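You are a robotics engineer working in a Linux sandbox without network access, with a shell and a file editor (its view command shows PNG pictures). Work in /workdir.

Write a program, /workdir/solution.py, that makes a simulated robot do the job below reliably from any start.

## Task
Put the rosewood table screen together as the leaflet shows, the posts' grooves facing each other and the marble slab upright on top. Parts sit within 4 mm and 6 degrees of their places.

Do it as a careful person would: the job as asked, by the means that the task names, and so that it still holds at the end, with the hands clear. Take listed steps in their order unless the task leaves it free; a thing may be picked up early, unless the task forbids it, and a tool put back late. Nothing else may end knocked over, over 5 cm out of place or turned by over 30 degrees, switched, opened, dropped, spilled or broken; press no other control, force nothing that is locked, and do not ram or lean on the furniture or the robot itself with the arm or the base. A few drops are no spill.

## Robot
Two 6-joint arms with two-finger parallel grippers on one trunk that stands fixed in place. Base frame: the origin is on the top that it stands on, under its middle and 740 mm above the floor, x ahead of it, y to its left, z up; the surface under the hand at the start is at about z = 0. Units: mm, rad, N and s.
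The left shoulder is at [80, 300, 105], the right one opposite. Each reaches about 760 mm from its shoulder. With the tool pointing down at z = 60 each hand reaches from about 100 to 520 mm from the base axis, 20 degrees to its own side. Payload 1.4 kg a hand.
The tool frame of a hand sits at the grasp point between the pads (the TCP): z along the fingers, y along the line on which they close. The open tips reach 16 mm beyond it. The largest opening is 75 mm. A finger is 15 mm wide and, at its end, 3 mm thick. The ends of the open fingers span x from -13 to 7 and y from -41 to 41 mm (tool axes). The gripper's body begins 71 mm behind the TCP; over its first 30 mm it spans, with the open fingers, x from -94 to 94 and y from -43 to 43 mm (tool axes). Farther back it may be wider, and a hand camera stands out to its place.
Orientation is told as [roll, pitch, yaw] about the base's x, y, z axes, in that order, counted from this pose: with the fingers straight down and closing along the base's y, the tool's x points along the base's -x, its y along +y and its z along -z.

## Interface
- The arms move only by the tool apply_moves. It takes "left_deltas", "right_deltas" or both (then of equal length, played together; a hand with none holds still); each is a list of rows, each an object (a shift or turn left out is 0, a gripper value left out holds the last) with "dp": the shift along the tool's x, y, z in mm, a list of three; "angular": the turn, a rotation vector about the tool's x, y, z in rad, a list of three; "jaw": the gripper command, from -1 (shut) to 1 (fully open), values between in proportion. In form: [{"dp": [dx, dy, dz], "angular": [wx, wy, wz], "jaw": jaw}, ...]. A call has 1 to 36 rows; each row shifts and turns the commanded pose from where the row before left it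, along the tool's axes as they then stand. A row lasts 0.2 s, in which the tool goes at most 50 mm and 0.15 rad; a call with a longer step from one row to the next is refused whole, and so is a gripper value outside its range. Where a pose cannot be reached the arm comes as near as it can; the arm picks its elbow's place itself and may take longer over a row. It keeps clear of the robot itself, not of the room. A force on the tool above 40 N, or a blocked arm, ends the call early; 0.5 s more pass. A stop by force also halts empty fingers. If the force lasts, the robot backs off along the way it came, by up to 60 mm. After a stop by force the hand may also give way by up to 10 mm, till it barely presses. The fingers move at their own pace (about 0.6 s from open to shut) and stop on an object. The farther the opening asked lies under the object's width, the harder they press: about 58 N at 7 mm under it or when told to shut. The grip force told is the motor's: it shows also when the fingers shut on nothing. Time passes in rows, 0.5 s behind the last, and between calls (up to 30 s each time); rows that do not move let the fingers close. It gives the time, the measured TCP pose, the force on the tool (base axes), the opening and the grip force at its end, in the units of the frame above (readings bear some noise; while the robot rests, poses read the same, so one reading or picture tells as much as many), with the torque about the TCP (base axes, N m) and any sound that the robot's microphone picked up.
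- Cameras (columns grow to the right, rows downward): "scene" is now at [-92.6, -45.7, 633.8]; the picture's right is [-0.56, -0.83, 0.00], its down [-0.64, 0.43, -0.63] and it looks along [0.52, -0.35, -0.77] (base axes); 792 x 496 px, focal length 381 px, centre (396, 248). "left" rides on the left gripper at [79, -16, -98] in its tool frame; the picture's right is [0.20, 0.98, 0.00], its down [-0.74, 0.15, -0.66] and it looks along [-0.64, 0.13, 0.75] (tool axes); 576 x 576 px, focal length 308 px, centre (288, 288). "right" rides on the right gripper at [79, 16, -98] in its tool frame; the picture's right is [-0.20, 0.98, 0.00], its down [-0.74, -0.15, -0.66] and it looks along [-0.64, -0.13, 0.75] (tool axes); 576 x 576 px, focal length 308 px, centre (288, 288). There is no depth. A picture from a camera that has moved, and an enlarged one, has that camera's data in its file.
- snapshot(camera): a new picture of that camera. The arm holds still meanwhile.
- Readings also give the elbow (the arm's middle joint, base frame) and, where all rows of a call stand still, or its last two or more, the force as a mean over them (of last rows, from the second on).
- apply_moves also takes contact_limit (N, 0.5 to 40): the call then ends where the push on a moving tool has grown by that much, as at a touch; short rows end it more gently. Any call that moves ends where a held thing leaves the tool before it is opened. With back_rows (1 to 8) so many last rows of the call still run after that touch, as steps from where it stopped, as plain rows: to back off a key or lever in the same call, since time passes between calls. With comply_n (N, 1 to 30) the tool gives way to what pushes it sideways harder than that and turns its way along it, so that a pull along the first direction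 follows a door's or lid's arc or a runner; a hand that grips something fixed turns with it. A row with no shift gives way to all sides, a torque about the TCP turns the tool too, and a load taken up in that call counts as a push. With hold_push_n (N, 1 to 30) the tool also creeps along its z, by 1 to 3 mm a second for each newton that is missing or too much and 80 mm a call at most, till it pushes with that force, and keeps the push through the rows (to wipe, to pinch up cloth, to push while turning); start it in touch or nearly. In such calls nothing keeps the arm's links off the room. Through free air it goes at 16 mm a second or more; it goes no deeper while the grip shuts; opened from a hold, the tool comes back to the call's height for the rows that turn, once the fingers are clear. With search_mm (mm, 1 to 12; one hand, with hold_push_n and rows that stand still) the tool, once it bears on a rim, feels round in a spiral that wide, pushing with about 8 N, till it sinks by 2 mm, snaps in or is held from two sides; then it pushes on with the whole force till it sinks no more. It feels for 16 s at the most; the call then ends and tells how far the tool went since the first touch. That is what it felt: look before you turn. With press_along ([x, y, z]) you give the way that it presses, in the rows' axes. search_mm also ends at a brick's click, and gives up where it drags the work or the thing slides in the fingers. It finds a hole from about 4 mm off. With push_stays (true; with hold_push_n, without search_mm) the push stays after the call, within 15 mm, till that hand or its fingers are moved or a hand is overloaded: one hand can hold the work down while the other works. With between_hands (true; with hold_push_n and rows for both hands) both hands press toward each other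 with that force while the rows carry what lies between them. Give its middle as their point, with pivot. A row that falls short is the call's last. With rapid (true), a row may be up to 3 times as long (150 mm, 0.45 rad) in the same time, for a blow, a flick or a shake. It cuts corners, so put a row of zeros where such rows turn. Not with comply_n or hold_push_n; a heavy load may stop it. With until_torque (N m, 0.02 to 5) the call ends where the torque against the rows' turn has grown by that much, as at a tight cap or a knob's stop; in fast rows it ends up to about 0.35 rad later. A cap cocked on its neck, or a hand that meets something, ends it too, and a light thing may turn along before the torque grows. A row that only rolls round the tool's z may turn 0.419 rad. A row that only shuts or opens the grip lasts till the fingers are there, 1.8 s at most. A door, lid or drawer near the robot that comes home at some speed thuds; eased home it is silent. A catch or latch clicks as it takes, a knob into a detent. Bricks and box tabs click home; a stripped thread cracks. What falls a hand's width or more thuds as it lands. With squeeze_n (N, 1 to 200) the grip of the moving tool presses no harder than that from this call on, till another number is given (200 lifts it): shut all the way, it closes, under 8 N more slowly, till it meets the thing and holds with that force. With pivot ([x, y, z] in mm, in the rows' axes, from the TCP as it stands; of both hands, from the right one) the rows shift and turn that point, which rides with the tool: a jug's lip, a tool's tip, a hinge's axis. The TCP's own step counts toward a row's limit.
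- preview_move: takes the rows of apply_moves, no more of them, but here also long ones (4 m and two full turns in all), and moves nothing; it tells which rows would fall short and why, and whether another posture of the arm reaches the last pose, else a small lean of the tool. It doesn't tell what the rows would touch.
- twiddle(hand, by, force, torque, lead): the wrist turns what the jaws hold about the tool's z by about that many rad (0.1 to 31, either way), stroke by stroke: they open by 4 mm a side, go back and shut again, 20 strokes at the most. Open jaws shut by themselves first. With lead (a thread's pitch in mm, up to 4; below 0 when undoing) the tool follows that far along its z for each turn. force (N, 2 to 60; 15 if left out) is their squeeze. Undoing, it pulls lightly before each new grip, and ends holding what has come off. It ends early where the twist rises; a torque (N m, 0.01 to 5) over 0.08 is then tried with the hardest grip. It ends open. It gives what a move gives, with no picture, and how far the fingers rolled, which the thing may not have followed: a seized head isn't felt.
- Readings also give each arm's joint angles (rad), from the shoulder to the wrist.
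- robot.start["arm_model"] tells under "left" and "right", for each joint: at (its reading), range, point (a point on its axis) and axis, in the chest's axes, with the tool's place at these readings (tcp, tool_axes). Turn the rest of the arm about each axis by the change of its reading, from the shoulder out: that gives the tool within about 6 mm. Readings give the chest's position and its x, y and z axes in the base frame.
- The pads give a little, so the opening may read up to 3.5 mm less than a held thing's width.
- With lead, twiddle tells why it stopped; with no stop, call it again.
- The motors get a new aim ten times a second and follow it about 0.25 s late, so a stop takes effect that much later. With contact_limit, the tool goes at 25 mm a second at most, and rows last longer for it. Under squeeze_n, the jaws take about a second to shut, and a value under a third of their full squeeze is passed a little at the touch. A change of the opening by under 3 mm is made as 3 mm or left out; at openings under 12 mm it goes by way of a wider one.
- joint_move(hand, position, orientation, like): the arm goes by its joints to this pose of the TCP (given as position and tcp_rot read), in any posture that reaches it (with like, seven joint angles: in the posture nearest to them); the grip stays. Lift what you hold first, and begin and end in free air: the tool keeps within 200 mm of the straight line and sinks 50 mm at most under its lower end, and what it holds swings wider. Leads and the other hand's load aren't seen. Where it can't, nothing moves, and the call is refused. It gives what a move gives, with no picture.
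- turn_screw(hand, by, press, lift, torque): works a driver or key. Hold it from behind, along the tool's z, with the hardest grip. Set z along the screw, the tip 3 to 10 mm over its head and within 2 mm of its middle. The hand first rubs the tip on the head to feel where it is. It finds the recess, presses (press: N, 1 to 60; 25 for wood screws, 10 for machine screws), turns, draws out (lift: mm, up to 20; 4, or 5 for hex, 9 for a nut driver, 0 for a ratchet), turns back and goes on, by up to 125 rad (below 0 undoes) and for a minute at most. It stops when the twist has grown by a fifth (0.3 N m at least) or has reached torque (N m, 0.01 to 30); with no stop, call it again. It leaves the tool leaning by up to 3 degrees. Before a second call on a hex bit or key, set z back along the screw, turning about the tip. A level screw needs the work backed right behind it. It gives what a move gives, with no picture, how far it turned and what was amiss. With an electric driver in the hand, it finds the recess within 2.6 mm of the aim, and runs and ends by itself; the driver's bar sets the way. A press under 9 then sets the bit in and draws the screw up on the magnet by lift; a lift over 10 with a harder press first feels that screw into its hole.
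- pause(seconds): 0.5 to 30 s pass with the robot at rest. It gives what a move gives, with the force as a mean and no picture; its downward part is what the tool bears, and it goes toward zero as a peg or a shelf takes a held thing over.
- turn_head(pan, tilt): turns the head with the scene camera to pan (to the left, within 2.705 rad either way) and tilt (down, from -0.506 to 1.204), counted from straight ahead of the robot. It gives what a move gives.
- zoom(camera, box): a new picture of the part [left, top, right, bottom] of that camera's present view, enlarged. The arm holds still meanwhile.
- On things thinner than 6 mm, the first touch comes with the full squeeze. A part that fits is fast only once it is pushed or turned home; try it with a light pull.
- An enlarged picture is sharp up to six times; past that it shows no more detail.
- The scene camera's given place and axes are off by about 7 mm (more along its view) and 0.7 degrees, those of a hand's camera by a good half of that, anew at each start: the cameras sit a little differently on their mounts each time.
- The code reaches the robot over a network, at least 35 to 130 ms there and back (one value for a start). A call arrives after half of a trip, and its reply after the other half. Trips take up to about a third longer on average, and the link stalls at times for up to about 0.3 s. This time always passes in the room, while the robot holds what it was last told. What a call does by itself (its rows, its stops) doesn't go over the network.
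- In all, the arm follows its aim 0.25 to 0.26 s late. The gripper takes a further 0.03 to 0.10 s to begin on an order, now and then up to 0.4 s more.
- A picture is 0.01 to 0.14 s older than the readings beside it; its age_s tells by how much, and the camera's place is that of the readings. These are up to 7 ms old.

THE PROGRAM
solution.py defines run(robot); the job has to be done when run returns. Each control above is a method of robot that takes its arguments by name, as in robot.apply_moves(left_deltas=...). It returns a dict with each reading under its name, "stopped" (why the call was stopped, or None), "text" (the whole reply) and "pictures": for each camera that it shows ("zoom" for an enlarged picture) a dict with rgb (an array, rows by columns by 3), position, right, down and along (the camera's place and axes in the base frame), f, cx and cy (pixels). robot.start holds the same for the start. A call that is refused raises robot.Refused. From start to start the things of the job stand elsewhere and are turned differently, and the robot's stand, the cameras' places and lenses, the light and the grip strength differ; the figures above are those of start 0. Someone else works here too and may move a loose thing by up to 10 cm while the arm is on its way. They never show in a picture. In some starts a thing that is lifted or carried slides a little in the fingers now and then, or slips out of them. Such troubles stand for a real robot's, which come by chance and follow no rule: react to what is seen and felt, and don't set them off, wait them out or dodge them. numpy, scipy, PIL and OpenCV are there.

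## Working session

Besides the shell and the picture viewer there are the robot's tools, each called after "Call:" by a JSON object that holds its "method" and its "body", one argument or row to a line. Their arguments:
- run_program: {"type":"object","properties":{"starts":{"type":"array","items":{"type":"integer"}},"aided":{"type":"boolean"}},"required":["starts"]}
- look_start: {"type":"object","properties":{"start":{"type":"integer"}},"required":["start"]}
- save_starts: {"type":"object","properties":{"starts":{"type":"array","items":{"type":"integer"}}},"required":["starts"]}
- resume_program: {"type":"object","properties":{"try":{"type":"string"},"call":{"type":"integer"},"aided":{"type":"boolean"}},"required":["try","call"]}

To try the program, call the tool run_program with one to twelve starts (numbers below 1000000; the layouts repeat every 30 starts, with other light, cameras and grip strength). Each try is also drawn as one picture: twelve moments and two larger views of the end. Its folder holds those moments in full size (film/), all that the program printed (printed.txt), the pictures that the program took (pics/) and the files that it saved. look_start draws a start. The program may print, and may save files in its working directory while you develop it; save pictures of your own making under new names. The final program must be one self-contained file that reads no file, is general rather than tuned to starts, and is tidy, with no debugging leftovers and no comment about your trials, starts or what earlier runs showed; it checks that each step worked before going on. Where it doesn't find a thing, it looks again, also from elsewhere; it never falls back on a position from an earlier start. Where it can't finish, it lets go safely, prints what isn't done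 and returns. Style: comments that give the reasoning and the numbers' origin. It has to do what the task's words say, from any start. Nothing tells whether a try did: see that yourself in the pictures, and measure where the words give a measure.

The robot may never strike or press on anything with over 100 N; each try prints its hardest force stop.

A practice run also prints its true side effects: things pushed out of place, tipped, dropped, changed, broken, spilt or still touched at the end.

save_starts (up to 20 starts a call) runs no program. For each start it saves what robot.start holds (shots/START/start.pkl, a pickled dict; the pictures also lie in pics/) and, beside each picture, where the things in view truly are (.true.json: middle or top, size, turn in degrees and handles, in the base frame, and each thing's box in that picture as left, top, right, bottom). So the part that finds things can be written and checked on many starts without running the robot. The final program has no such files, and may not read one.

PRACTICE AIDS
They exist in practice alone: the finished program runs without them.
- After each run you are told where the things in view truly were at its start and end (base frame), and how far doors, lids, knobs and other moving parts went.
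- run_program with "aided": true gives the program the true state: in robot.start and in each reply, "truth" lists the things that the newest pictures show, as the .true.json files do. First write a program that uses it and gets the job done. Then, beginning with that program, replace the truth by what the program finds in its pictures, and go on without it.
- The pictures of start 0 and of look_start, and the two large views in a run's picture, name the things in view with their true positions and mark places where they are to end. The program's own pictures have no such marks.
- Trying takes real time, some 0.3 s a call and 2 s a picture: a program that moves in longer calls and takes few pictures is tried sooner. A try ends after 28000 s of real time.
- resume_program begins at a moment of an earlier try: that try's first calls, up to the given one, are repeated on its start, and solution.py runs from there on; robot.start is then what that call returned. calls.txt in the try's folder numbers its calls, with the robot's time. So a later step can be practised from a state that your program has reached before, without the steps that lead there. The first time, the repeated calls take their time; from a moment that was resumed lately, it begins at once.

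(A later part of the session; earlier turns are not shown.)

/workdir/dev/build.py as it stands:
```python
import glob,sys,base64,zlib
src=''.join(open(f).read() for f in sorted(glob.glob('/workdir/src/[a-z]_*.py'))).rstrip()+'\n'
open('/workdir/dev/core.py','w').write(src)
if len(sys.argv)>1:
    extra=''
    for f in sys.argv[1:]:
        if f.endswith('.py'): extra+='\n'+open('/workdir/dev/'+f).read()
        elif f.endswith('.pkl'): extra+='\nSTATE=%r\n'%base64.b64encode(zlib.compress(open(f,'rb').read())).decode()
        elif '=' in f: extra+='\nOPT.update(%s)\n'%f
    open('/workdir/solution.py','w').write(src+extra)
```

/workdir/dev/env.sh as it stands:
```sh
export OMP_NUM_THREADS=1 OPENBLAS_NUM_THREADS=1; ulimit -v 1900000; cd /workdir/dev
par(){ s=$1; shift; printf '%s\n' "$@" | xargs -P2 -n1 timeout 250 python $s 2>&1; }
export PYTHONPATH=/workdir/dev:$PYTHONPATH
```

```bash
sleep 170; cat /tmp/a.txt /tmp/b.txt | sort -n | sed -E 's/>\([-0-9,]*\)/>/g; s/ [0-9]+MB//' | cut -c1-230; pgrep -f t5.py
```

```text
0 37s 14 S:r>t0 p1:rt63 p2:r>t0 p2:rt55 p2:rt48 b1:rt55 b2:rt55 b3:r>t24 b3:rt0 b4:r>t24 b4:rt0 panel:rt30d24 rail:rt30 slab:rt58
1 37s 12 S:r>t0 p2:rt55 p1:rt63 p1:rt48 b1:rt55 b2:rt55 b3:lt20 b4:l>t10 b4:rt0 panel:rt30d24 rail:rt30 slab:rt58
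2 36s 15 S:r>t0 p2:rt55 p1:r>t18 p1:rt55 p1:rt48 b3:rt10 b1:r>t0 b1:rt0 b2:r>t24 b2:rt20 b4:l>t34 b4:rt0 panel:rt30d24 rail:rt30 slab:rt58
3 60s 13 S:r>t0 p1:rt63 p2:rt63 p2:rt48 b1:lt55 b2:lt48 b3:l>t24 b3:rt55 b4:l>t24 b4:rt55 panel:lt30d24 rail:rt30 slab:rt70
4 63s 14 S:r>t0 p1:r>t18 p1:rt55 p2:r>t0 p2:rt55 p2:rt48 b1:rt55 b2:rt55 b3:lt55 b4:r>t24 b4:rt0 panel:rt30d24 rail:rt30 slab:rt58
5 34s 12 p2:rt63 p2:rt48 p1:r>t18 p1:rt55 p1:rt48 b1:rt55 b2:rt55 b3:lt55 b4:lt48 panel:rt30d24 rail:rt30 slab:lt70
6 45s 15 S:r>t0 p2:rt72 p2:rt48 p1:r>t18 p1:rt63 p1:rt48 b1:rt55 b2:rt55 b4:rt20 b3:r>t24 b3:rt0 panel:rt30d24 rail:r>t37 rail:rt30 slab:rt58
7 47s 14 S:r>t0 p2:rt55 p1:r>t18 p1:rt55 p1:rt48 b1:rt55 b3:rt10 b2:r>t24 b2:rt0 b4:l>t10 b4:rt0 panel:rt30d24 rail:rt30 slab:rt58
8 45s 13 S:r>t0 p1:rt63 p1:rt48 p2:r>t0 p2:rt63 p2:rt48 b1:rt55 b2:rt55 b3:lt55 b4:lt55 panel:rt30d24 rail:rt30 slab:rt58
9 41s 13 S:r>t0 p2:rt63 p2:rt48 p1:r>t18 p1:rt63 p1:rt48 b1:rt30 b2:rt30 b3:lt55 b4:lt48 panel:rt30d24 rail:rt30 slab:rt58
10 57s 18 S:r>t20 p2:rt63 p2:rt48 p1:r>t20 p1:rt55 p1:rt48 b1:l>t42 b1:rt55 b2:l>t24 b2:lt55 b3:l>t18 b3:rt0 b4:l>t18 b4:lt0 panel:rt30d24 rail:rt30 S:r>t44 slab:rt58
11 55s 14 S:r>t0 p1:rt63 p2:rt63 p2:lt48 b1:lt55 b2:lt55 b3:l>t48 b3:rt55 b4:l>t42 b4:rt55 panel:lt30d24 rail:r>t0 rail:lt30 slab:lt50
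12 56s 13 S:r>t0 p1:r>t18 p1:rt55 p2:r>t0 p2:rt55 p2:rt48 b1:rt10 b2:rt10 b3:rt10 b4:rt10 panel:rt30d24 rail:rt22 slab:rt58
13 53s 12 S:r>t0 p1:r>t27 p1:rt55 p2:rt63 p2:rt48 b1:rt10 b2:rt20 b3:rt10 b4:rt10 panel:rt30d24 rail:rt30 slab:rt58
14 64s 15 rail:r>t0 S:r>t0 p2:rt55 p1:r>t18 p1:rt55 p1:rt48 b1:rt55 b2:lt48 b3:r>t24 b3:rt55 b4:r>t24 b4:rt0 panel:rt30d24 rail:rt22 slab:rt58
15 55s 17 rail:r>t0 S:r>t0 p1:rt63 p1:rt48 p2:rt70 p2:rt48 b1:l>t24 b1:rt20 b2:l>t0 b2:rt55 b3:l>t0 b3:lt48 b4:r>t15 b4:rt0 panel:rt22d24 rail:rt22 slab:rt58
16 52s 12 S:r>t0 p2:rt63 p1:rt63 p1:rt48 b2:rt55 b3:rt55 b4:lt55 b1:r>t24 b1:rt0 panel:rt30d24 rail:rt30 slab:lt82
17 40s 16 rail:r>t30 S:r>t0 p1:rt63 p1:rt48 p2:r>t20 p2:rt63 p2:rt48 b1:rt55 b2:rt50 b3:r>t24 b3:rt0 b4:l>t18 b4:rt0 panel:rt30d24 rail:rt15 slab:rt58
18 35s 15 p2:rt63 rail:r>t0 S:r>t20 p1:r>t0 p1:rt63 p1:rt48 b4:rt10 b1:rt10 b2:l>t24 b2:rt0 b3:r>t5 b3:rt0 panel:rt30d24 rail:rt30 slab:rt58
19 35s 13 S:r>t0 p1:r>t18 p1:rt55 p2:r>t0 p2:rt55 p2:rt48 b1:rt20 b2:rt20 b3:rt10 b4:rt10 panel:rt30d24 rail:rt15 slab:rt58
20 45s 13 S:r>t0 p2:rt63 p2:rt48 p1:r>t18 p1:rt63 p1:rt48 b1:rt55 b2:rt55 b3:lt55 b4:lt55 panel:rt30d24 rail:rt30 slab:rt58
21 47s 15 S:r>t0 p2:rt55 p1:r>t18 p1:rt55 p1:rt48 b1:lt55 b2:lt55 b3:l>t24 b3:rt55 b4:l>t24 b4:rt10 panel:rt30d24 S:l>t44 rail:rt30 slab:rt58
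22 64s 14 S:r>t0 p1:r>t0 p1:rt55 S:r>t35 p2:r>t0 p2:rt55 p2:rt48 b1:rt55 b2:rt30 b4:rt10 b3:rt10 panel:rt30d24 rail:rt30 slab:rt58
23 50s 13 S:r>t0 p2:rt55 p1:r>t18 p1:rt55 p1:rt48 b1:rt30 b2:rt30 b3:lt55 b4:l>t24 b4:rt0 panel:rt30d24 rail:rt30 slab:rt58
24 43s 14 S:r>t0 p2:rt63 p2:rt48 p1:r>t18 p1:rt63 p1:rt48 b1:rt55 b2:rt55 b3:lt55 b4:r>t24 b4:rt0 panel:rt30d24 rail:rt30 slab:rt58
25 45s 13 S:r>t0 p1:r>t0 p1:rt63 p2:r>t18 p2:rt63 p2:rt48 b1:rt55 b2:rt55 b3:lt55 b4:lt55 panel:rt30d24 rail:rt30 slab:rt58
26 60s 15 rail:r>t0 S:r>t0 p2:rt55 p1:r>t20 p1:rt63 p1:rt48 b1:lt55 b2:lt55 b3:l>t24 b3:rt55 b4:l>t24 b4:rt10 panel:rt30d24 rail:rt30 slab:rt58
27 80s 15 S:l>t0 p1:l>t20 p1:rt55 p2:l>t20 p2:rt55 p2:rt48 b3:lt40 b4:lt30 b1:l>t24 b1:lt0 b2:l>t24 b2:lt0 panel:lt30d24 rail:lt30 slab:lt58
28 39s 14 S:r>t0 p2:rt63 p2:rt48 p1:r>t18 p1:rt63 p1:rt48 b1:rt55 b2:rt48 b4:rt10 b3:r>t24 b3:rt0 panel:rt30d24 rail:rt30 slab:rt58
29 37s 12 p1:r>t18 p1:rt55 p2:r>t0 p2:rt55 p2:rt48 b1:rt55 b2:rt20 b4:rt10 b3:rt10 panel:rt30d24 rail:rt30 slab:rt58
```

```bash
cd /workdir/dev; . ./env.sh; cp -r ../src src_bak12; python build.py dbg.py maxtroubles=4
```

```text
(no output)
```

Call:
{"method": "run_program", "body": {
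  "starts": [120,121,122,124,125,128]
}}

```text
start 120: the program ran to its end; ended at 920 s after 580 calls; force stops 0; side effects: none; picture: runs/045_start120/film.png
truly, at the start (base frame, mm): screen stand middle [209.0, -312.0, 14.0], turned 92.0 degrees; grooved post middle [225.0, -521.0, 9.0], turned 76.0 degrees; grooved post middle [335.0, -563.0, 9.0], turned 73.0 degrees; carved bracket middle [184.0, -18.0, 46.0], turned -166.0 degrees; carved bracket middle [193.0, -57.0, 46.0], turned -166.0 degrees; carved bracket middle [203.0, -96.0, 46.0], turned -166.0 degrees; carved bracket middle [212.0, -135.0, 46.0], turned -166.0 degrees; carved panel middle [245.0, -65.0, 25.0], turned -76.0 degrees; cross rail middle [44.0, -519.0, 8.0], turned -98.0 degrees; marble slab middle [289.0, -54.0, 89.0], turned -76.0 degrees; large cap block middle [413.0, 260.0, 18.0], turned -82.0 degrees; small block middle [306.0, 275.0, 11.0], turned -6.0 degrees; column plinth middle [328.0, 400.0, 69.0], turned -90.0 degrees; leaflet middle [551.0, -316.0, 133.0], turned -104.0 degrees; small block middle [378.0, 175.0, 11.0], turned 10.0 degrees; small block middle [306.0, 207.0, 11.0], turned -87.0 degrees
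truly, at the end (base frame, mm): screen stand middle [324.0, -360.0, 14.0], turned 137.0 degrees; grooved post middle [382.0, -413.0, 82.0], turned 137.0 degrees; grooved post middle [266.0, -306.0, 82.0], turned -43.0 degrees; carved bracket middle [286.0, -285.0, 53.0], turned 48.0 degrees; carved bracket middle [401.0, -391.0, 53.0], turned 47.0 degrees; carved bracket middle [247.0, -328.0, 53.0], turned -133.0 degrees; carved bracket middle [362.0, -434.0, 53.0], turned -133.0 degrees; cross rail middle [325.0, -360.0, 74.0], turned -43.0 degrees; marble slab middle [323.0, -358.0, 164.0], turned 137.0 degrees; column plinth middle [328.0, 400.0, 69.0], turned -90.0 degrees; small block middle [306.0, 275.0, 11.0], turned -6.0 degrees; large cap block middle [413.0, 260.0, 18.0], turned -82.0 degrees; small block middle [306.0, 207.0, 11.0], turned -87.0 degrees; small block middle [378.0, 175.0, 11.0], turned 10.0 degrees; small block middle [306.0, 139.0, 11.0], turned -99.0 degrees; small block middle [238.0, 139.0, 11.0], turned -102.0 degrees
c580 The screen is put together.
sdr> sdr> p2r* p1r> p1r p1r b1r b2r b4r* b3r> b3r plr rlr sbr** sbr
end calls 580 pics 170 real 991s sim 920s

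start 121: the program ran to its end; ended at 1067 s after 676 calls; force stops 0; side effects: none; picture: runs/045_start121/film.png
truly, at the start (base frame, mm): screen stand middle [229.0, -199.0, 14.0], turned -82.0 degrees; grooved post middle [340.0, -385.0, 9.0], turned 86.0 degrees; grooved post middle [280.0, -416.0, 9.0], turned 79.0 degrees; carved bracket middle [145.0, 70.0, 46.0], turned -146.0 degrees; carved bracket middle [167.0, 37.0, 46.0], turned -146.0 degrees; carved bracket middle [190.0, 4.0, 46.0], turned -146.0 degrees; carved bracket middle [212.0, -29.0, 46.0], turned -146.0 degrees; carved panel middle [218.0, 48.0, 25.0], turned -56.0 degrees; cross rail middle [120.0, -441.0, 8.0], turned 80.0 degrees; marble slab middle [256.0, 74.0, 89.0], turned -56.0 degrees; small block middle [378.0, 275.0, 11.0], turned 10.0 degrees; large cap block middle [413.0, 360.0, 18.0], turned -82.0 degrees; small block middle [388.0, 210.0, 11.0], turned -76.0 degrees; small block middle [306.0, 307.0, 11.0], turned -87.0 degrees; leaflet middle [548.0, -311.0, 133.0], turned -109.0 degrees; small block middle [306.0, 239.0, 11.0], turned -99.0 degrees
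truly, at the end (base frame, mm): screen stand middle [319.0, -143.0, 14.0], turned -180.0 degrees; grooved post middle [397.0, -142.0, 82.0], turned -180.0 degrees; grooved post middle [241.0, -143.0, 82.0], turned 0.0 degrees; carved bracket middle [396.0, -113.0, 53.0], turned 90.0 degrees; carved panel middle [318.0, -142.0, 47.0], turned -180.0 degrees; marble slab middle [256.0, 74.0, 89.0], turned -56.0 degrees; column plinth middle [328.0, 500.0, 69.0], turned -90.0 degrees; small block middle [238.0, 307.0, 11.0], turned 5.0 degrees; small block middle [306.0, 307.0, 11.0], turned -87.0 degrees; large cap block middle [413.0, 360.0, 18.0], turned -82.0 degrees; long green arm middle [243.0, 705.0, 23.0], turned -87.0 degrees; small block middle [238.0, 239.0, 11.0], turned -102.0 degrees; small block middle [306.0, 239.0, 11.0], turned -99.0 degrees; small block middle [378.0, 275.0, 11.0], turned 10.0 degrees; short green arm middle [303.0, 705.0, 17.0], turned -87.0 degrees; long blue arm middle [363.0, 705.0, 23.0], turned -92.0 degrees
c466 Trouble: no way is found to go on.
c522 Trouble: not found: rail.
c609 Trouble: the grip on the rail is 0 mm wide.
c643 Trouble: the grip on the rail is 0 mm wide.
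c674 Trouble: the rail is not where it was.
EXC SystemError('max troubles')
sdr> sdr> p2r* p1r p1r b1r b2r* b3r> b3r b4l> b4l> b4r plr None rll> rll> rll>
end calls 676 pics 219 real 1082s sim 1067s

start 122: the program ran to its end; ended at 1094 s after 663 calls; force stops 0; side effects: none; picture: runs/045_start122/film.png
truly, at the start (base frame, mm): screen stand middle [247.0, -188.0, 14.0], turned -143.0 degrees; grooved post middle [194.0, -400.0, 9.0], turned 89.0 degrees; grooved post middle [252.0, -411.0, 9.0], turned 99.0 degrees; carved bracket middle [140.0, 107.0, 46.0], turned 174.0 degrees; carved bracket middle [136.0, 67.0, 46.0], turned 174.0 degrees; carved bracket middle [132.0, 28.0, 46.0], turned 174.0 degrees; carved bracket middle [128.0, -12.0, 46.0], turned 174.0 degrees; carved panel middle [182.0, 43.0, 25.0], turned -96.0 degrees; cross rail middle [347.0, -389.0, 8.0], turned -125.0 degrees; marble slab middle [228.0, 38.0, 89.0], turned -96.0 degrees; large cap block middle [363.0, 360.0, 18.0], turned -82.0 degrees; small block middle [328.0, 275.0, 11.0], turned 10.0 degrees; small block middle [338.0, 210.0, 11.0], turned -76.0 degrees; leaflet middle [511.0, -197.0, 133.0], turned -89.0 degrees; small block middle [256.0, 307.0, 11.0], turned -87.0 degrees; small block middle [256.0, 239.0, 11.0], turned -99.0 degrees
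truly, at the end (base frame, mm): screen stand middle [300.0, -165.0, 14.0], turned 179.0 degrees; grooved post middle [222.0, -164.0, 82.0], turned -1.0 degrees; grooved post middle [378.0, -166.0, 82.0], turned 179.0 degrees; carved bracket middle [379.0, -137.0, 53.0], turned 89.0 degrees; carved bracket middle [223.0, -136.0, 53.0], turned 90.0 degrees; carved bracket middle [222.0, -194.0, 53.0], turned -90.0 degrees; carved panel middle [300.0, -165.0, 47.0], turned 179.0 degrees; cross rail middle [300.0, -165.0, 74.0], turned 180.0 degrees; marble slab middle [301.0, -165.0, 164.0], turned 180.0 degrees; small block middle [256.0, 375.0, 11.0], turned -6.0 degrees; column plinth middle [278.0, 500.0, 69.0], turned -90.0 degrees; large cap block middle [363.0, 360.0, 18.0], turned -82.0 degrees; small block middle [256.0, 307.0, 11.0], turned -87.0 degrees; small block middle [188.0, 375.0, 11.0], turned -83.0 degrees; small block middle [188.0, 307.0, 11.0], turned 5.0 degrees; small block middle [328.0, 275.0, 11.0], turned 10.0 degrees
c663 The screen is put together.
sdr> sdr> p1r> p1r* p2r> p2r* p2r b1l> b4r b1r> b1r b2r> b2r b3l> b3l* plr rlr sbr
end calls 663 pics 180 real 1135s sim 1094s

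start 124: the program ran to its end; ended at 383 s after 261 calls; force stops 0; side effects: none; picture: runs/045_start124/film.png
truly, at the start (base frame, mm): screen stand middle [254.0, -291.0, 14.0], turned 137.0 degrees; grooved post middle [141.0, -495.0, 9.0], turned 68.0 degrees; grooved post middle [324.0, -572.0, 9.0], turned 81.0 degrees; carved bracket middle [272.0, -1.0, 46.0], turned -166.0 degrees; carved bracket middle [282.0, -40.0, 46.0], turned -166.0 degrees; carved bracket middle [291.0, -79.0, 46.0], turned -166.0 degrees; carved bracket middle [301.0, -118.0, 46.0], turned -166.0 degrees; carved panel middle [333.0, -48.0, 25.0], turned -76.0 degrees; cross rail middle [407.0, -563.0, 8.0], turned -81.0 degrees; marble slab middle [378.0, -37.0, 89.0], turned -76.0 degrees; large cap block middle [413.0, 260.0, 18.0], turned -82.0 degrees; small block middle [306.0, 275.0, 11.0], turned -6.0 degrees; leaflet middle [542.0, -257.0, 133.0], turned -88.0 degrees; column plinth middle [328.0, 400.0, 69.0], turned -90.0 degrees; small block middle [378.0, 175.0, 11.0], turned 10.0 degrees; small block middle [306.0, 207.0, 11.0], turned -87.0 degrees
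truly, at the end (base frame, mm): screen stand middle [254.0, -291.0, 14.0], turned 137.0 degrees; grooved post middle [141.0, -495.0, 9.0], turned 68.0 degrees; grooved post middle [324.0, -572.0, 9.0], turned 81.0 degrees; carved bracket middle [282.0, -40.0, 46.0], turned -166.0 degrees; carved bracket middle [291.0, -79.0, 46.0], turned -166.0 degrees; carved bracket middle [301.0, -118.0, 46.0], turned -166.0 degrees; carved panel middle [333.0, -48.0, 25.0], turned -76.0 degrees; cross rail middle [407.0, -563.0, 8.0], turned -81.0 degrees; marble slab middle [378.0, -37.0, 89.0], turned -76.0 degrees; column plinth middle [328.0, 400.0, 69.0], turned -90.0 degrees; leaflet middle [542.0, -257.0, 133.0], turned -88.0 degrees; small block middle [306.0, 139.0, 11.0], turned -99.0 degrees; small block middle [238.0, 139.0, 11.0], turned -102.0 degrees; small block middle [388.0, 110.0, 11.0], turned -76.0 degrees; slotted holder middle [329.0, -49.0, 11.0], turned -76.0 degrees
c57 Trouble: not found: post2.
c106 Trouble: not found: post2.
c152 Trouble: not found: post2.
c211 Trouble: not found: post2.
c259 Trouble: not found: post2.
EXC SystemError('max troubles')

end calls 261 pics 136 real 400s sim 383s

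start 125: the program ran to its end; ended at 937 s after 554 calls; force stops 0; side effects: none; picture: runs/045_start125/film.png
truly, at the start (base frame, mm): screen stand middle [304.0, -107.0, 14.0], turned 171.0 degrees; grooved post middle [335.0, -412.0, 9.0], turned 91.0 degrees; grooved post middle [200.0, -392.0, 9.0], turned 59.0 degrees; carved bracket middle [324.0, 147.0, 46.0], turned -173.0 degrees; carved bracket middle [329.0, 107.0, 46.0], turned -173.0 degrees; carved bracket middle [334.0, 67.0, 46.0], turned -173.0 degrees; carved bracket middle [338.0, 28.0, 46.0], turned -173.0 degrees; carved panel middle [379.0, 93.0, 25.0], turned -83.0 degrees; cross rail middle [346.0, -259.0, 8.0], turned -137.0 degrees; marble slab middle [425.0, 98.0, 89.0], turned -83.0 degrees; small block middle [378.0, 325.0, 11.0], turned 10.0 degrees; small block middle [388.0, 260.0, 11.0], turned -76.0 degrees; small block middle [306.0, 289.0, 11.0], turned -99.0 degrees; large cap block middle [413.0, 410.0, 18.0], turned -82.0 degrees; small block middle [306.0, 357.0, 11.0], turned -87.0 degrees; small block middle [306.0, 425.0, 11.0], turned -6.0 degrees
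truly, at the end (base frame, mm): screen stand middle [297.0, -107.0, 14.0], turned 171.0 degrees; grooved post middle [219.0, -95.0, 82.0], turned -9.0 degrees; grooved post middle [374.0, -120.0, 82.0], turned 172.0 degrees; carved bracket middle [379.0, -91.0, 53.0], turned 81.0 degrees; carved bracket middle [225.0, -66.0, 53.0], turned 80.0 degrees; carved bracket middle [216.0, -124.0, 53.0], turned -99.0 degrees; carved bracket middle [370.0, -149.0, 53.0], turned -99.0 degrees; carved panel middle [297.0, -108.0, 47.0], turned 171.0 degrees; cross rail middle [297.0, -108.0, 74.0], turned 171.0 degrees; marble slab middle [295.0, -108.0, 164.0], turned -9.0 degrees; small block middle [306.0, 357.0, 11.0], turned -87.0 degrees; small block middle [238.0, 357.0, 11.0], turned 5.0 degrees; small block middle [306.0, 425.0, 11.0], turned -6.0 degrees; small block middle [238.0, 425.0, 11.0], turned -83.0 degrees; small block middle [306.0, 289.0, 11.0], turned -99.0 degrees; small block middle [238.0, 289.0, 11.0], turned -102.0 degrees
c129 Trouble: the post1 is not where it was.
c554 The screen is put together.
p2r p2r p2r** p1r> p1r> p1r** p1r b1r* b2r b3l b3l* b4l plr rlr sbl*
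end calls 554 pics 159 real 1031s sim 937s

start 128: the program ran to its end; ended at 1076 s after 600 calls; force stops 0; side effects: none; picture: runs/045_start128/film.png
truly, at the start (base frame, mm): screen stand middle [273.0, -202.0, 14.0], turned 74.0 degrees; grooved post middle [174.0, -445.0, 9.0], turned 62.0 degrees; grooved post middle [390.0, -440.0, 9.0], turned 94.0 degrees; carved bracket middle [306.0, 103.0, 46.0], turned -178.0 degrees; carved bracket middle [307.0, 63.0, 46.0], turned -178.0 degrees; carved bracket middle [308.0, 23.0, 46.0], turned -178.0 degrees; carved bracket middle [309.0, -17.0, 46.0], turned -178.0 degrees; carved panel middle [355.0, 44.0, 25.0], turned -88.0 degrees; cross rail middle [116.0, -108.0, 8.0], turned -68.0 degrees; marble slab middle [401.0, 46.0, 89.0], turned -88.0 degrees; small block middle [378.0, 275.0, 11.0], turned 10.0 degrees; large cap block middle [413.0, 360.0, 18.0], turned -82.0 degrees; leaflet middle [532.0, -305.0, 133.0], turned -89.0 degrees; small block middle [388.0, 210.0, 11.0], turned -76.0 degrees; small block middle [306.0, 307.0, 11.0], turned -87.0 degrees; small block middle [306.0, 239.0, 11.0], turned -99.0 degrees
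truly, at the end (base frame, mm): screen stand middle [302.0, -213.0, 14.0], turned -14.0 degrees; grooved post middle [226.0, -194.0, 82.0], turned -14.0 degrees; grooved post middle [378.0, -233.0, 82.0], turned 166.0 degrees; carved bracket middle [385.0, -205.0, 53.0], turned 77.0 degrees; carved bracket middle [234.0, -166.0, 53.0], turned 75.0 degrees; carved bracket middle [220.0, -222.0, 53.0], turned -104.0 degrees; carved bracket middle [370.0, -261.0, 53.0], turned -104.0 degrees; carved panel middle [302.0, -213.0, 47.0], turned 166.0 degrees; cross rail middle [302.0, -213.0, 74.0], turned 165.0 degrees; marble slab middle [301.0, -213.0, 164.0], turned 165.0 degrees; small block middle [306.0, 375.0, 11.0], turned -6.0 degrees; small block middle [238.0, 375.0, 11.0], turned -83.0 degrees; small block middle [306.0, 307.0, 11.0], turned -87.0 degrees; small block middle [238.0, 307.0, 11.0], turned 5.0 degrees; column plinth middle [328.0, 500.0, 69.0], turned -90.0 degrees; large cap block middle [413.0, 360.0, 18.0], turned -82.0 degrees
c369 The bracket4 does not go home.
c381 Trouble: the left arm is held back.
c398 Trouble: the bracket4 had to be put back.
c600 The screen is put together.
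sdr> sdr> p1r* p2r* p2r b1r b2r b3l b3l****** b4l********** b4l* plr rlr sbr
end calls 600 pics 163 real 1187s sim 1076s
```

```bash
cd /workdir/dev; . ./env.sh; ./lg 45_start121 425 676 "line to|learn|settled|swing" | cut -c1-170 | grep -v " holder True\| stand True" | head -120; grep -n "  at rail" ../runs/045_start121/log.txt | tail -8
```

```text
[425] fit 160 c425 s post1 True 0.70/0.69/0.70/0.70 sh0.77 f 1214 [0. 0. -0. 0. -0. -0.1]
[429] fit 162 c429 r post1 True 0.81/0.83/0.82/0.82 sh0.31 f 442 [0.1 -0.4 -0.2 -0. 0. -0.1]
[429] fit 163 c429 r post2 True 0.58/0.58/0.58/0.58 sh0.53 f 442 [0. 0.2 -0.2 -0.1 0.2 0.3]
[429] fit 164 c429 r panel True 0.67/0.70/0.71 sh0.79 f 442 [0.3 -0.1 0.2 -0.1 -0.3 0. ]
[431] fit 166 c431 r post1 True 0.86/0.86/0.86/0.86 sh0.31 f 442 [-0.1 -0.1 -0.2 -0. 0. -0. ]
[431] fit 167 c431 r post2 True 0.58/0.59/0.59/0.59 sh0.52 f 442 [-0. 0.1 0. 0. -0. -0. ]
[431] fit 168 c431 r panel True 0.67/0.69/0.70 sh0.80 f 442 [0.1 -0. 0.1 -0.1 -0.2 0. ]
[431] tops [-74.2 -0.1] [73.2 -0.4]
[434] fit 171 c434 r post1 True 0.86/0.89/0.86/0.88 sh0.30 f 403 [-0.2 -0. -0.2 -0. 0. -0. ]
[434] fit 172 c434 r post2 True 0.64/0.64/0.65/0.65 sh0.58 f 403 [-0. -0.3 0.1 0. -0. 0.1]
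[434] fit 173 c434 r panel True 0.69/0.69/0.72 sh0.80 f 403 [0. -0. -0.1 -0. -0.1 -0. ]
[434] tops [-74.1 -0.2] [73.2 -0.4]
[436] tops [-74.1 -0.2] [73.2 -0.4]
[447] jaw 20 -> 19.9
[452] ## take stock
[457] fit 178 c457 s rail True 0.39/0.40 sh1.00 f 1668 [2.3 1.3 -0.1 0. -0. -0.1]
[461] fit 181 c461 l post1 None 0.47/0.48/0.55/0.49 sh0.06 f 573 [0. -0.1 -0.1 0.1 -0.1 0.1]
[461] fit 182 c461 l post2 True 0.47/0.51/0.48/0.50 sh0.38 f 573 [-0. 0. -0. -0. -0.1 0.3]
[461] fit 183 c461 l panel True 0.57/0.68/0.68 sh0.58 f 573 [0. -0.2 0. -0.7 0. 0. ]
[466] fit 185 c466 s post1 True 0.66/0.69/0.67/0.69 sh0.77 f 1154 [-0. -0. -0. 0.1 -0.1 -0.2]
[466] fit 186 c466 s post2 True 0.59/0.59/0.58/0.59 sh0.75 f 1154 [-0. 0. -0.1 0. 0.1 -0.4]
[466] fit 187 c466 s panel True 0.60/0.61/0.61 sh0.59 f 1154 [-1. 0.2 0.1 -0.1 0. -0.1]
[466] ## c466 828s plan(26s) None
[466] ## c466 Trouble: no way is found to go on.
[466] ## take stock
[475] credit rail support 0.39 match -0.01 size 185 -> 0
[475] fit 190 c475 s rail id 0.39 sh1.00 f 1651 [-6.5 -12.8 0. -0. -0. 3.1]
[478] credit rail support 0.78 match 0.32 size 86 -> 0
[478] fit 191 c478 s rail id 0.78 sh0.97 f 1651 [13.3 -2. -0. 0. -0. 0.6]
[479] credit rail support 0.34 match 0.50 size 152 -> 0
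[479] fit 192 c479 s rail id 0.34 sh0.84 f 1668 [-0.6 -1. 0. 0. -0. -4.8]
[482] credit rail support 0.46 match 0.38 size 116 -> 0
[482] fit 193 c482 s rail id 0.46 sh1.00 f 1658 [-10.2 -0.2 -0.1 0. 0. 0.6]
[486] credit rail support 0.12 match 0.40 size 124 -> 0
[486] fit 196 c486 r rail id 0.12 sh1.00 f 1544 [-16.6 -2.3 -0.5 -0. 0. 4.9]
[487] credit rail support 0.13 match -0.02 size 169 -> 0
[487] fit 197 c487 r rail id 0.13 sh1.00 f 1531 [-0.8 -33.2 0.8 -0. -0. 14. ]
[492] credit rail support 0.14 match -0.26 size 62 -> 0
[492] fit 199 c492 r rail id 0.14 sh1.00 f 1544 [11.7 18. 0.5 -0. -0.1 -8. ]
[493] credit rail support 0.12 match -0.24 size 52 -> 0
[493] fit 200 c493 r rail id 0.12 sh1.00 f 1544 [9.4 -17.8 0.1 0. -0. 5.4]
[501] credit rail support 0.44 match 0.43 size 151 -> 0
[501] fit 201 c501 l rail id 0.44 sh0.85 f 705 [6.5 -5.9 0.5 0. -0.1 7.3]
[502] credit rail support 0.44 match 0.45 size 125 -> 0
[502] fit 202 c502 l rail id 0.44 sh0.71 f 665 [-6.3 5.1 0.1 0. 0. 0.5]
[514] credit rail support 0.21 match 0.45 size 240 -> 0
[514] fit 204 c514 r rail id 0.21 sh1.00 f 1026 [21.7 4. 0.3 0. -0. 1.6]
[515] credit rail support 0.19 match 0.58 size 194 -> 0
[515] fit 205 c515 r rail id 0.19 sh0.80 f 1356 [22.8 -3.6 0.2 0. -0. -7.3]
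[516] credit rail support 0.18 match 0.52 size 243 -> 0
[516] fit 206 c516 r rail id 0.18 sh1.00 f 976 [20.9 4.1 0.2 0. -0. 2.4]
[521] credit rail support 0.16 match -0.27 size 69 -> 0
[521] fit 208 c521 r rail id 0.16 sh1.00 f 1531 [13. 18.3 0.5 -0. -0. -8. ]
[522] credit rail support 0.16 match -0.25 size 59 -> 0
[522] fit 209 c522 r rail id 0.16 sh1.00 f 1531 [-3.1 18.9 0. -0. 0. 7.3]
[522] ## c522 Trouble: not found: rail.
[524] ## take stock
[535] credit rail support 0.63 match 0.23 size 110 -> 0
[535] fit 212 c535 s rail id 0.63 sh1.00 f 1668 [1.6 -0.2 -0. 0. 0. -5.6]
[536] credit rail support 0.40 match 0.32 size 114 -> 0
[536] fit 213 c536 s rail id 0.40 sh1.00 f 1651 [-7.7 8.3 0. 0. 0. -12. ]
[537] credit rail support 0.47 match 0.36 size 114 -> 0
[537] fit 214 c537 s rail id 0.47 sh1.00 f 1651 [4.3 5.6 0. 0. 0. -12.1]
[540] credit rail support 0.08 match 0.09 size 117 -> 0
[540] fit 215 c540 s rail id 0.08 sh1.00 f 1651 [7.7 -5.6 -0. 0. 0. -16.6]
[541] credit rail support 0.50 match 0.33 size 117 -> 0
[541] fit 216 c541 s rail id 0.50 sh1.00 f 1658 [-13.5 0.6 -0.1 -0. 0. 0.9]
[544] fit 218 c544 r stand None 0.60/0.60 sh0.07 f 308 [0.3 0.4 -0.3 -0.1 0. -0.1]
[545] credit rail support 0.37 match 0.39 size 181 -> 0
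[545] fit 219 c545 r rail id 0.37 sh1.00 f 1176 [-0.4 5. -0.1 -0. 0. -9.8]
[546] credit rail support 0.38 match 0.43 size 178 -> 0
[546] fit 220 c546 r rail id 0.38 sh1.00 f 1492 [4.7 -3.8 -0.1 0. -0. -12.2]
[547] credit rail support 0.38 match 0.43 size 178 -> 0
[547] fit 221 c547 r rail id 0.38 sh1.00 f 1242 [-7.2 -4.2 0.1 -0. 0. 13.8]
[563] credit rail support 0.25 match 0.29 size 96 -> 0
[563] fit 223 c563 r rail id 0.25 sh0.50 f 1531 [17.3 -6.9 -0.2 0. -0. -11.8]
[564] credit rail support 0.43 match 0.32 size 158 -> 0
[564] fit 224 c564 r rail id 0.43 sh0.87 f 1544 [-8.9 -1.2 -0.1 -0. 0. -1.2]
[565] credit rail support 0.14 match 0.30 size 81 -> 0
[565] fit 225 c565 r rail id 0.14 sh0.42 f 1544 [-6.9 9.8 -0.1 -0. 0. -12.2]
[570] credit rail support 0.37 match -0.34 size 143 -> 0
[570] fit 227 c570 r rail id 0.37 sh0.99 f 1544 [-31.3 -17. 1.2 -0. 0.1 -3.1]
[571] credit rail support 0.16 match 0.14 size 244 -> 0
[571] fit 228 c571 r rail id 0.16 sh1.00 f 1544 [18.1 20.9 0.3 -0. -0. 5.3]
[583] credit rail support 0.83 match 0.85 size 136 -> 245
[583] fit 229 c583 l rail id 0.83 sh0.74 f 1544 [8.9 -3.8 0.7 0. -0.1 -13.8]
[591] fit 232 c591 l post2 True 0.52/0.53/0.52/0.53 sh0.42 f 577 [-0. 0.1 -0.1 0.2 0. 0.3]
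[591] fit 233 c591 l panel True 0.56/0.65/0.65 sh0.57 f 577 [0. -0.1 -0.2 -0.9 -0. -0. ]
[596] fit 235 c596 s post1 True 0.72/0.75/0.74/0.75 sh0.77 f 1193 [-0. -0. -0. 0.1 -0.1 0. ]
[596] fit 236 c596 s post2 True 0.62/0.62/0.62/0.62 sh0.70 f 1193 [-0. -0. -0. -0.1 0. -0.4]
[596] fit 237 c596 s panel True 0.66/0.66/0.66 sh0.65 f 1193 [-0.9 -0.1 -0. -0.1 0. 0. ]
[596] ## c596 997s plan(2s) rail:l -> ([160.0, 170.0], -135) tilt 0 drop 0
[597] jaw 34 -> 34.0
[600] fit 238 c600 l rail False 0.22/0.27 sh1.00 f 484 [9. 14.2 1.5 0.2 -0.4 0.6]
[603] fit 239 c603 s rail True 0.62/0.66 sh0.85 f 1651 [-0.3 1.2 -0. 0. -0. -0.4]
[605] fit 240 c605 l rail False 0.07/0.29 sh1.00 f 465 [-0.1 0.7 0. 0. -0. 0.1]
[606] fit 241 c606 s rail True 0.45/0.39 sh0.59 f 1651 [-0.5 -0. -0. -0. -0. -0. ]
[609] jaw 0.0 -> 0.0
[609] ## c609 Trouble: the grip on the rail is 0 mm wide.
[610] jaw 12.0 -> 12.0
[614] ## take stock
[621] fit 244 c621 s rail True 0.59/0.55 sh1.00 f 1668 [-0.1 0.1 -0. 0. -0. -0.1]
[625] fit 247 c625 l post2 True 0.40/0.43/0.41/0.43 sh0.27 f 575 [-0. 0. -0. -0. -0.1 0.2]
[625] fit 248 c625 l panel True 0.56/0.67/0.67 sh0.58 f 575 [0. -0.4 0.1 -0.7 0. -0. ]
[630] fit 250 c630 s post1 True 0.70/0.71/0.70/0.72 sh0.79 f 1156 [-0. -0. -0. 0. -0.1 -0.2]
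[630] fit 251 c630 s post2 True 0.59/0.59/0.59/0.59 sh0.75 f 1156 [-0. -0. -0.1 0. 0.1 -0.2]
[630] fit 252 c630 s panel True 0.61/0.61/0.61 sh0.60 f 1156 [-1.2 0.4 0.2 -0.2 0. -0.1]
[630] ## c630 1033s plan(2s) rail:l -> ([160.0, 170.0], -135) tilt 30 drop 0
[631] jaw 34 -> 34.0
[634] fit 253 c634 l rail False 0.10/0.10 sh1.00 f 606 [0.9 0.1 0.9 0.1 -0.2 -0.2]
[637] fit 254 c637 s rail True 0.52/0.52 sh0.66 f 1668 [-0.2 0.1 -0. 0. 0. 0.1]
[639] fit 255 c639 l rail False 0.10/0.11 sh1.00 f 560 [0.7 -0.2 0.7 0.1 -0.2 -0.3]
[640] fit 256 c640 s rail True 0.38/0.29 sh0.59 f 1668 [-0.3 0. -0. 0. 0. 0. ]
[643] jaw 0.0 -> 0.0
[643] ## c643 Trouble: the grip on the rail is 0 mm wide.
[644] jaw 12.0 -> 12.0
[648] ## take stock
[655] fit 259 c655 s rail True 0.54/0.62 sh1.00 f 1668 [-1. -0.1 -0.2 -0. 0. -0. ]
[659] fit 262 c659 l post2 True 0.40/0.42/0.41/0.43 sh0.26 f 575 [-0. 0. -0. -0. -0. 0.1]
[659] fit 263 c659 l panel True 0.57/0.68/0.69 sh0.59 f 575 [0. -0.3 0. -0.8 0. -0. ]
514:[318]   at rail [-35.5 318.4   8. ] rel [-35.5 318.4   0.   -0.    0.   90.2]
547:[344]   at rail [-35.  318.5   8. ] rel [-35.  318.5   0.   -0.    0.   90.2]
594:[373]   at rail [-35.5 318.3   8. ] rel [-35.5 318.3   0.   -0.    0.   90.2]
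650:[409]   at rail [-35.6 318.1   8. ] rel [-35.6 318.1   0.   -0.    0.   90.2]
740:[466]   at rail [-36.3 319.6   8. ] rel [-36.3 319.6  -0.    0.   -0.   90.1]
859:[596]   at rail [-35.7 560.6   8. ] rel [-35.7 560.6   0.   -0.    0.   90.6]
904:[630]   at rail [-37.  559.9   8. ] rel [-37.  559.9  -0.    0.   -0.   90.1]
950:[664]   at rail [-37.  559.1   8. ] rel [-37.  559.1  -0.    0.   -0.   90.2]
```

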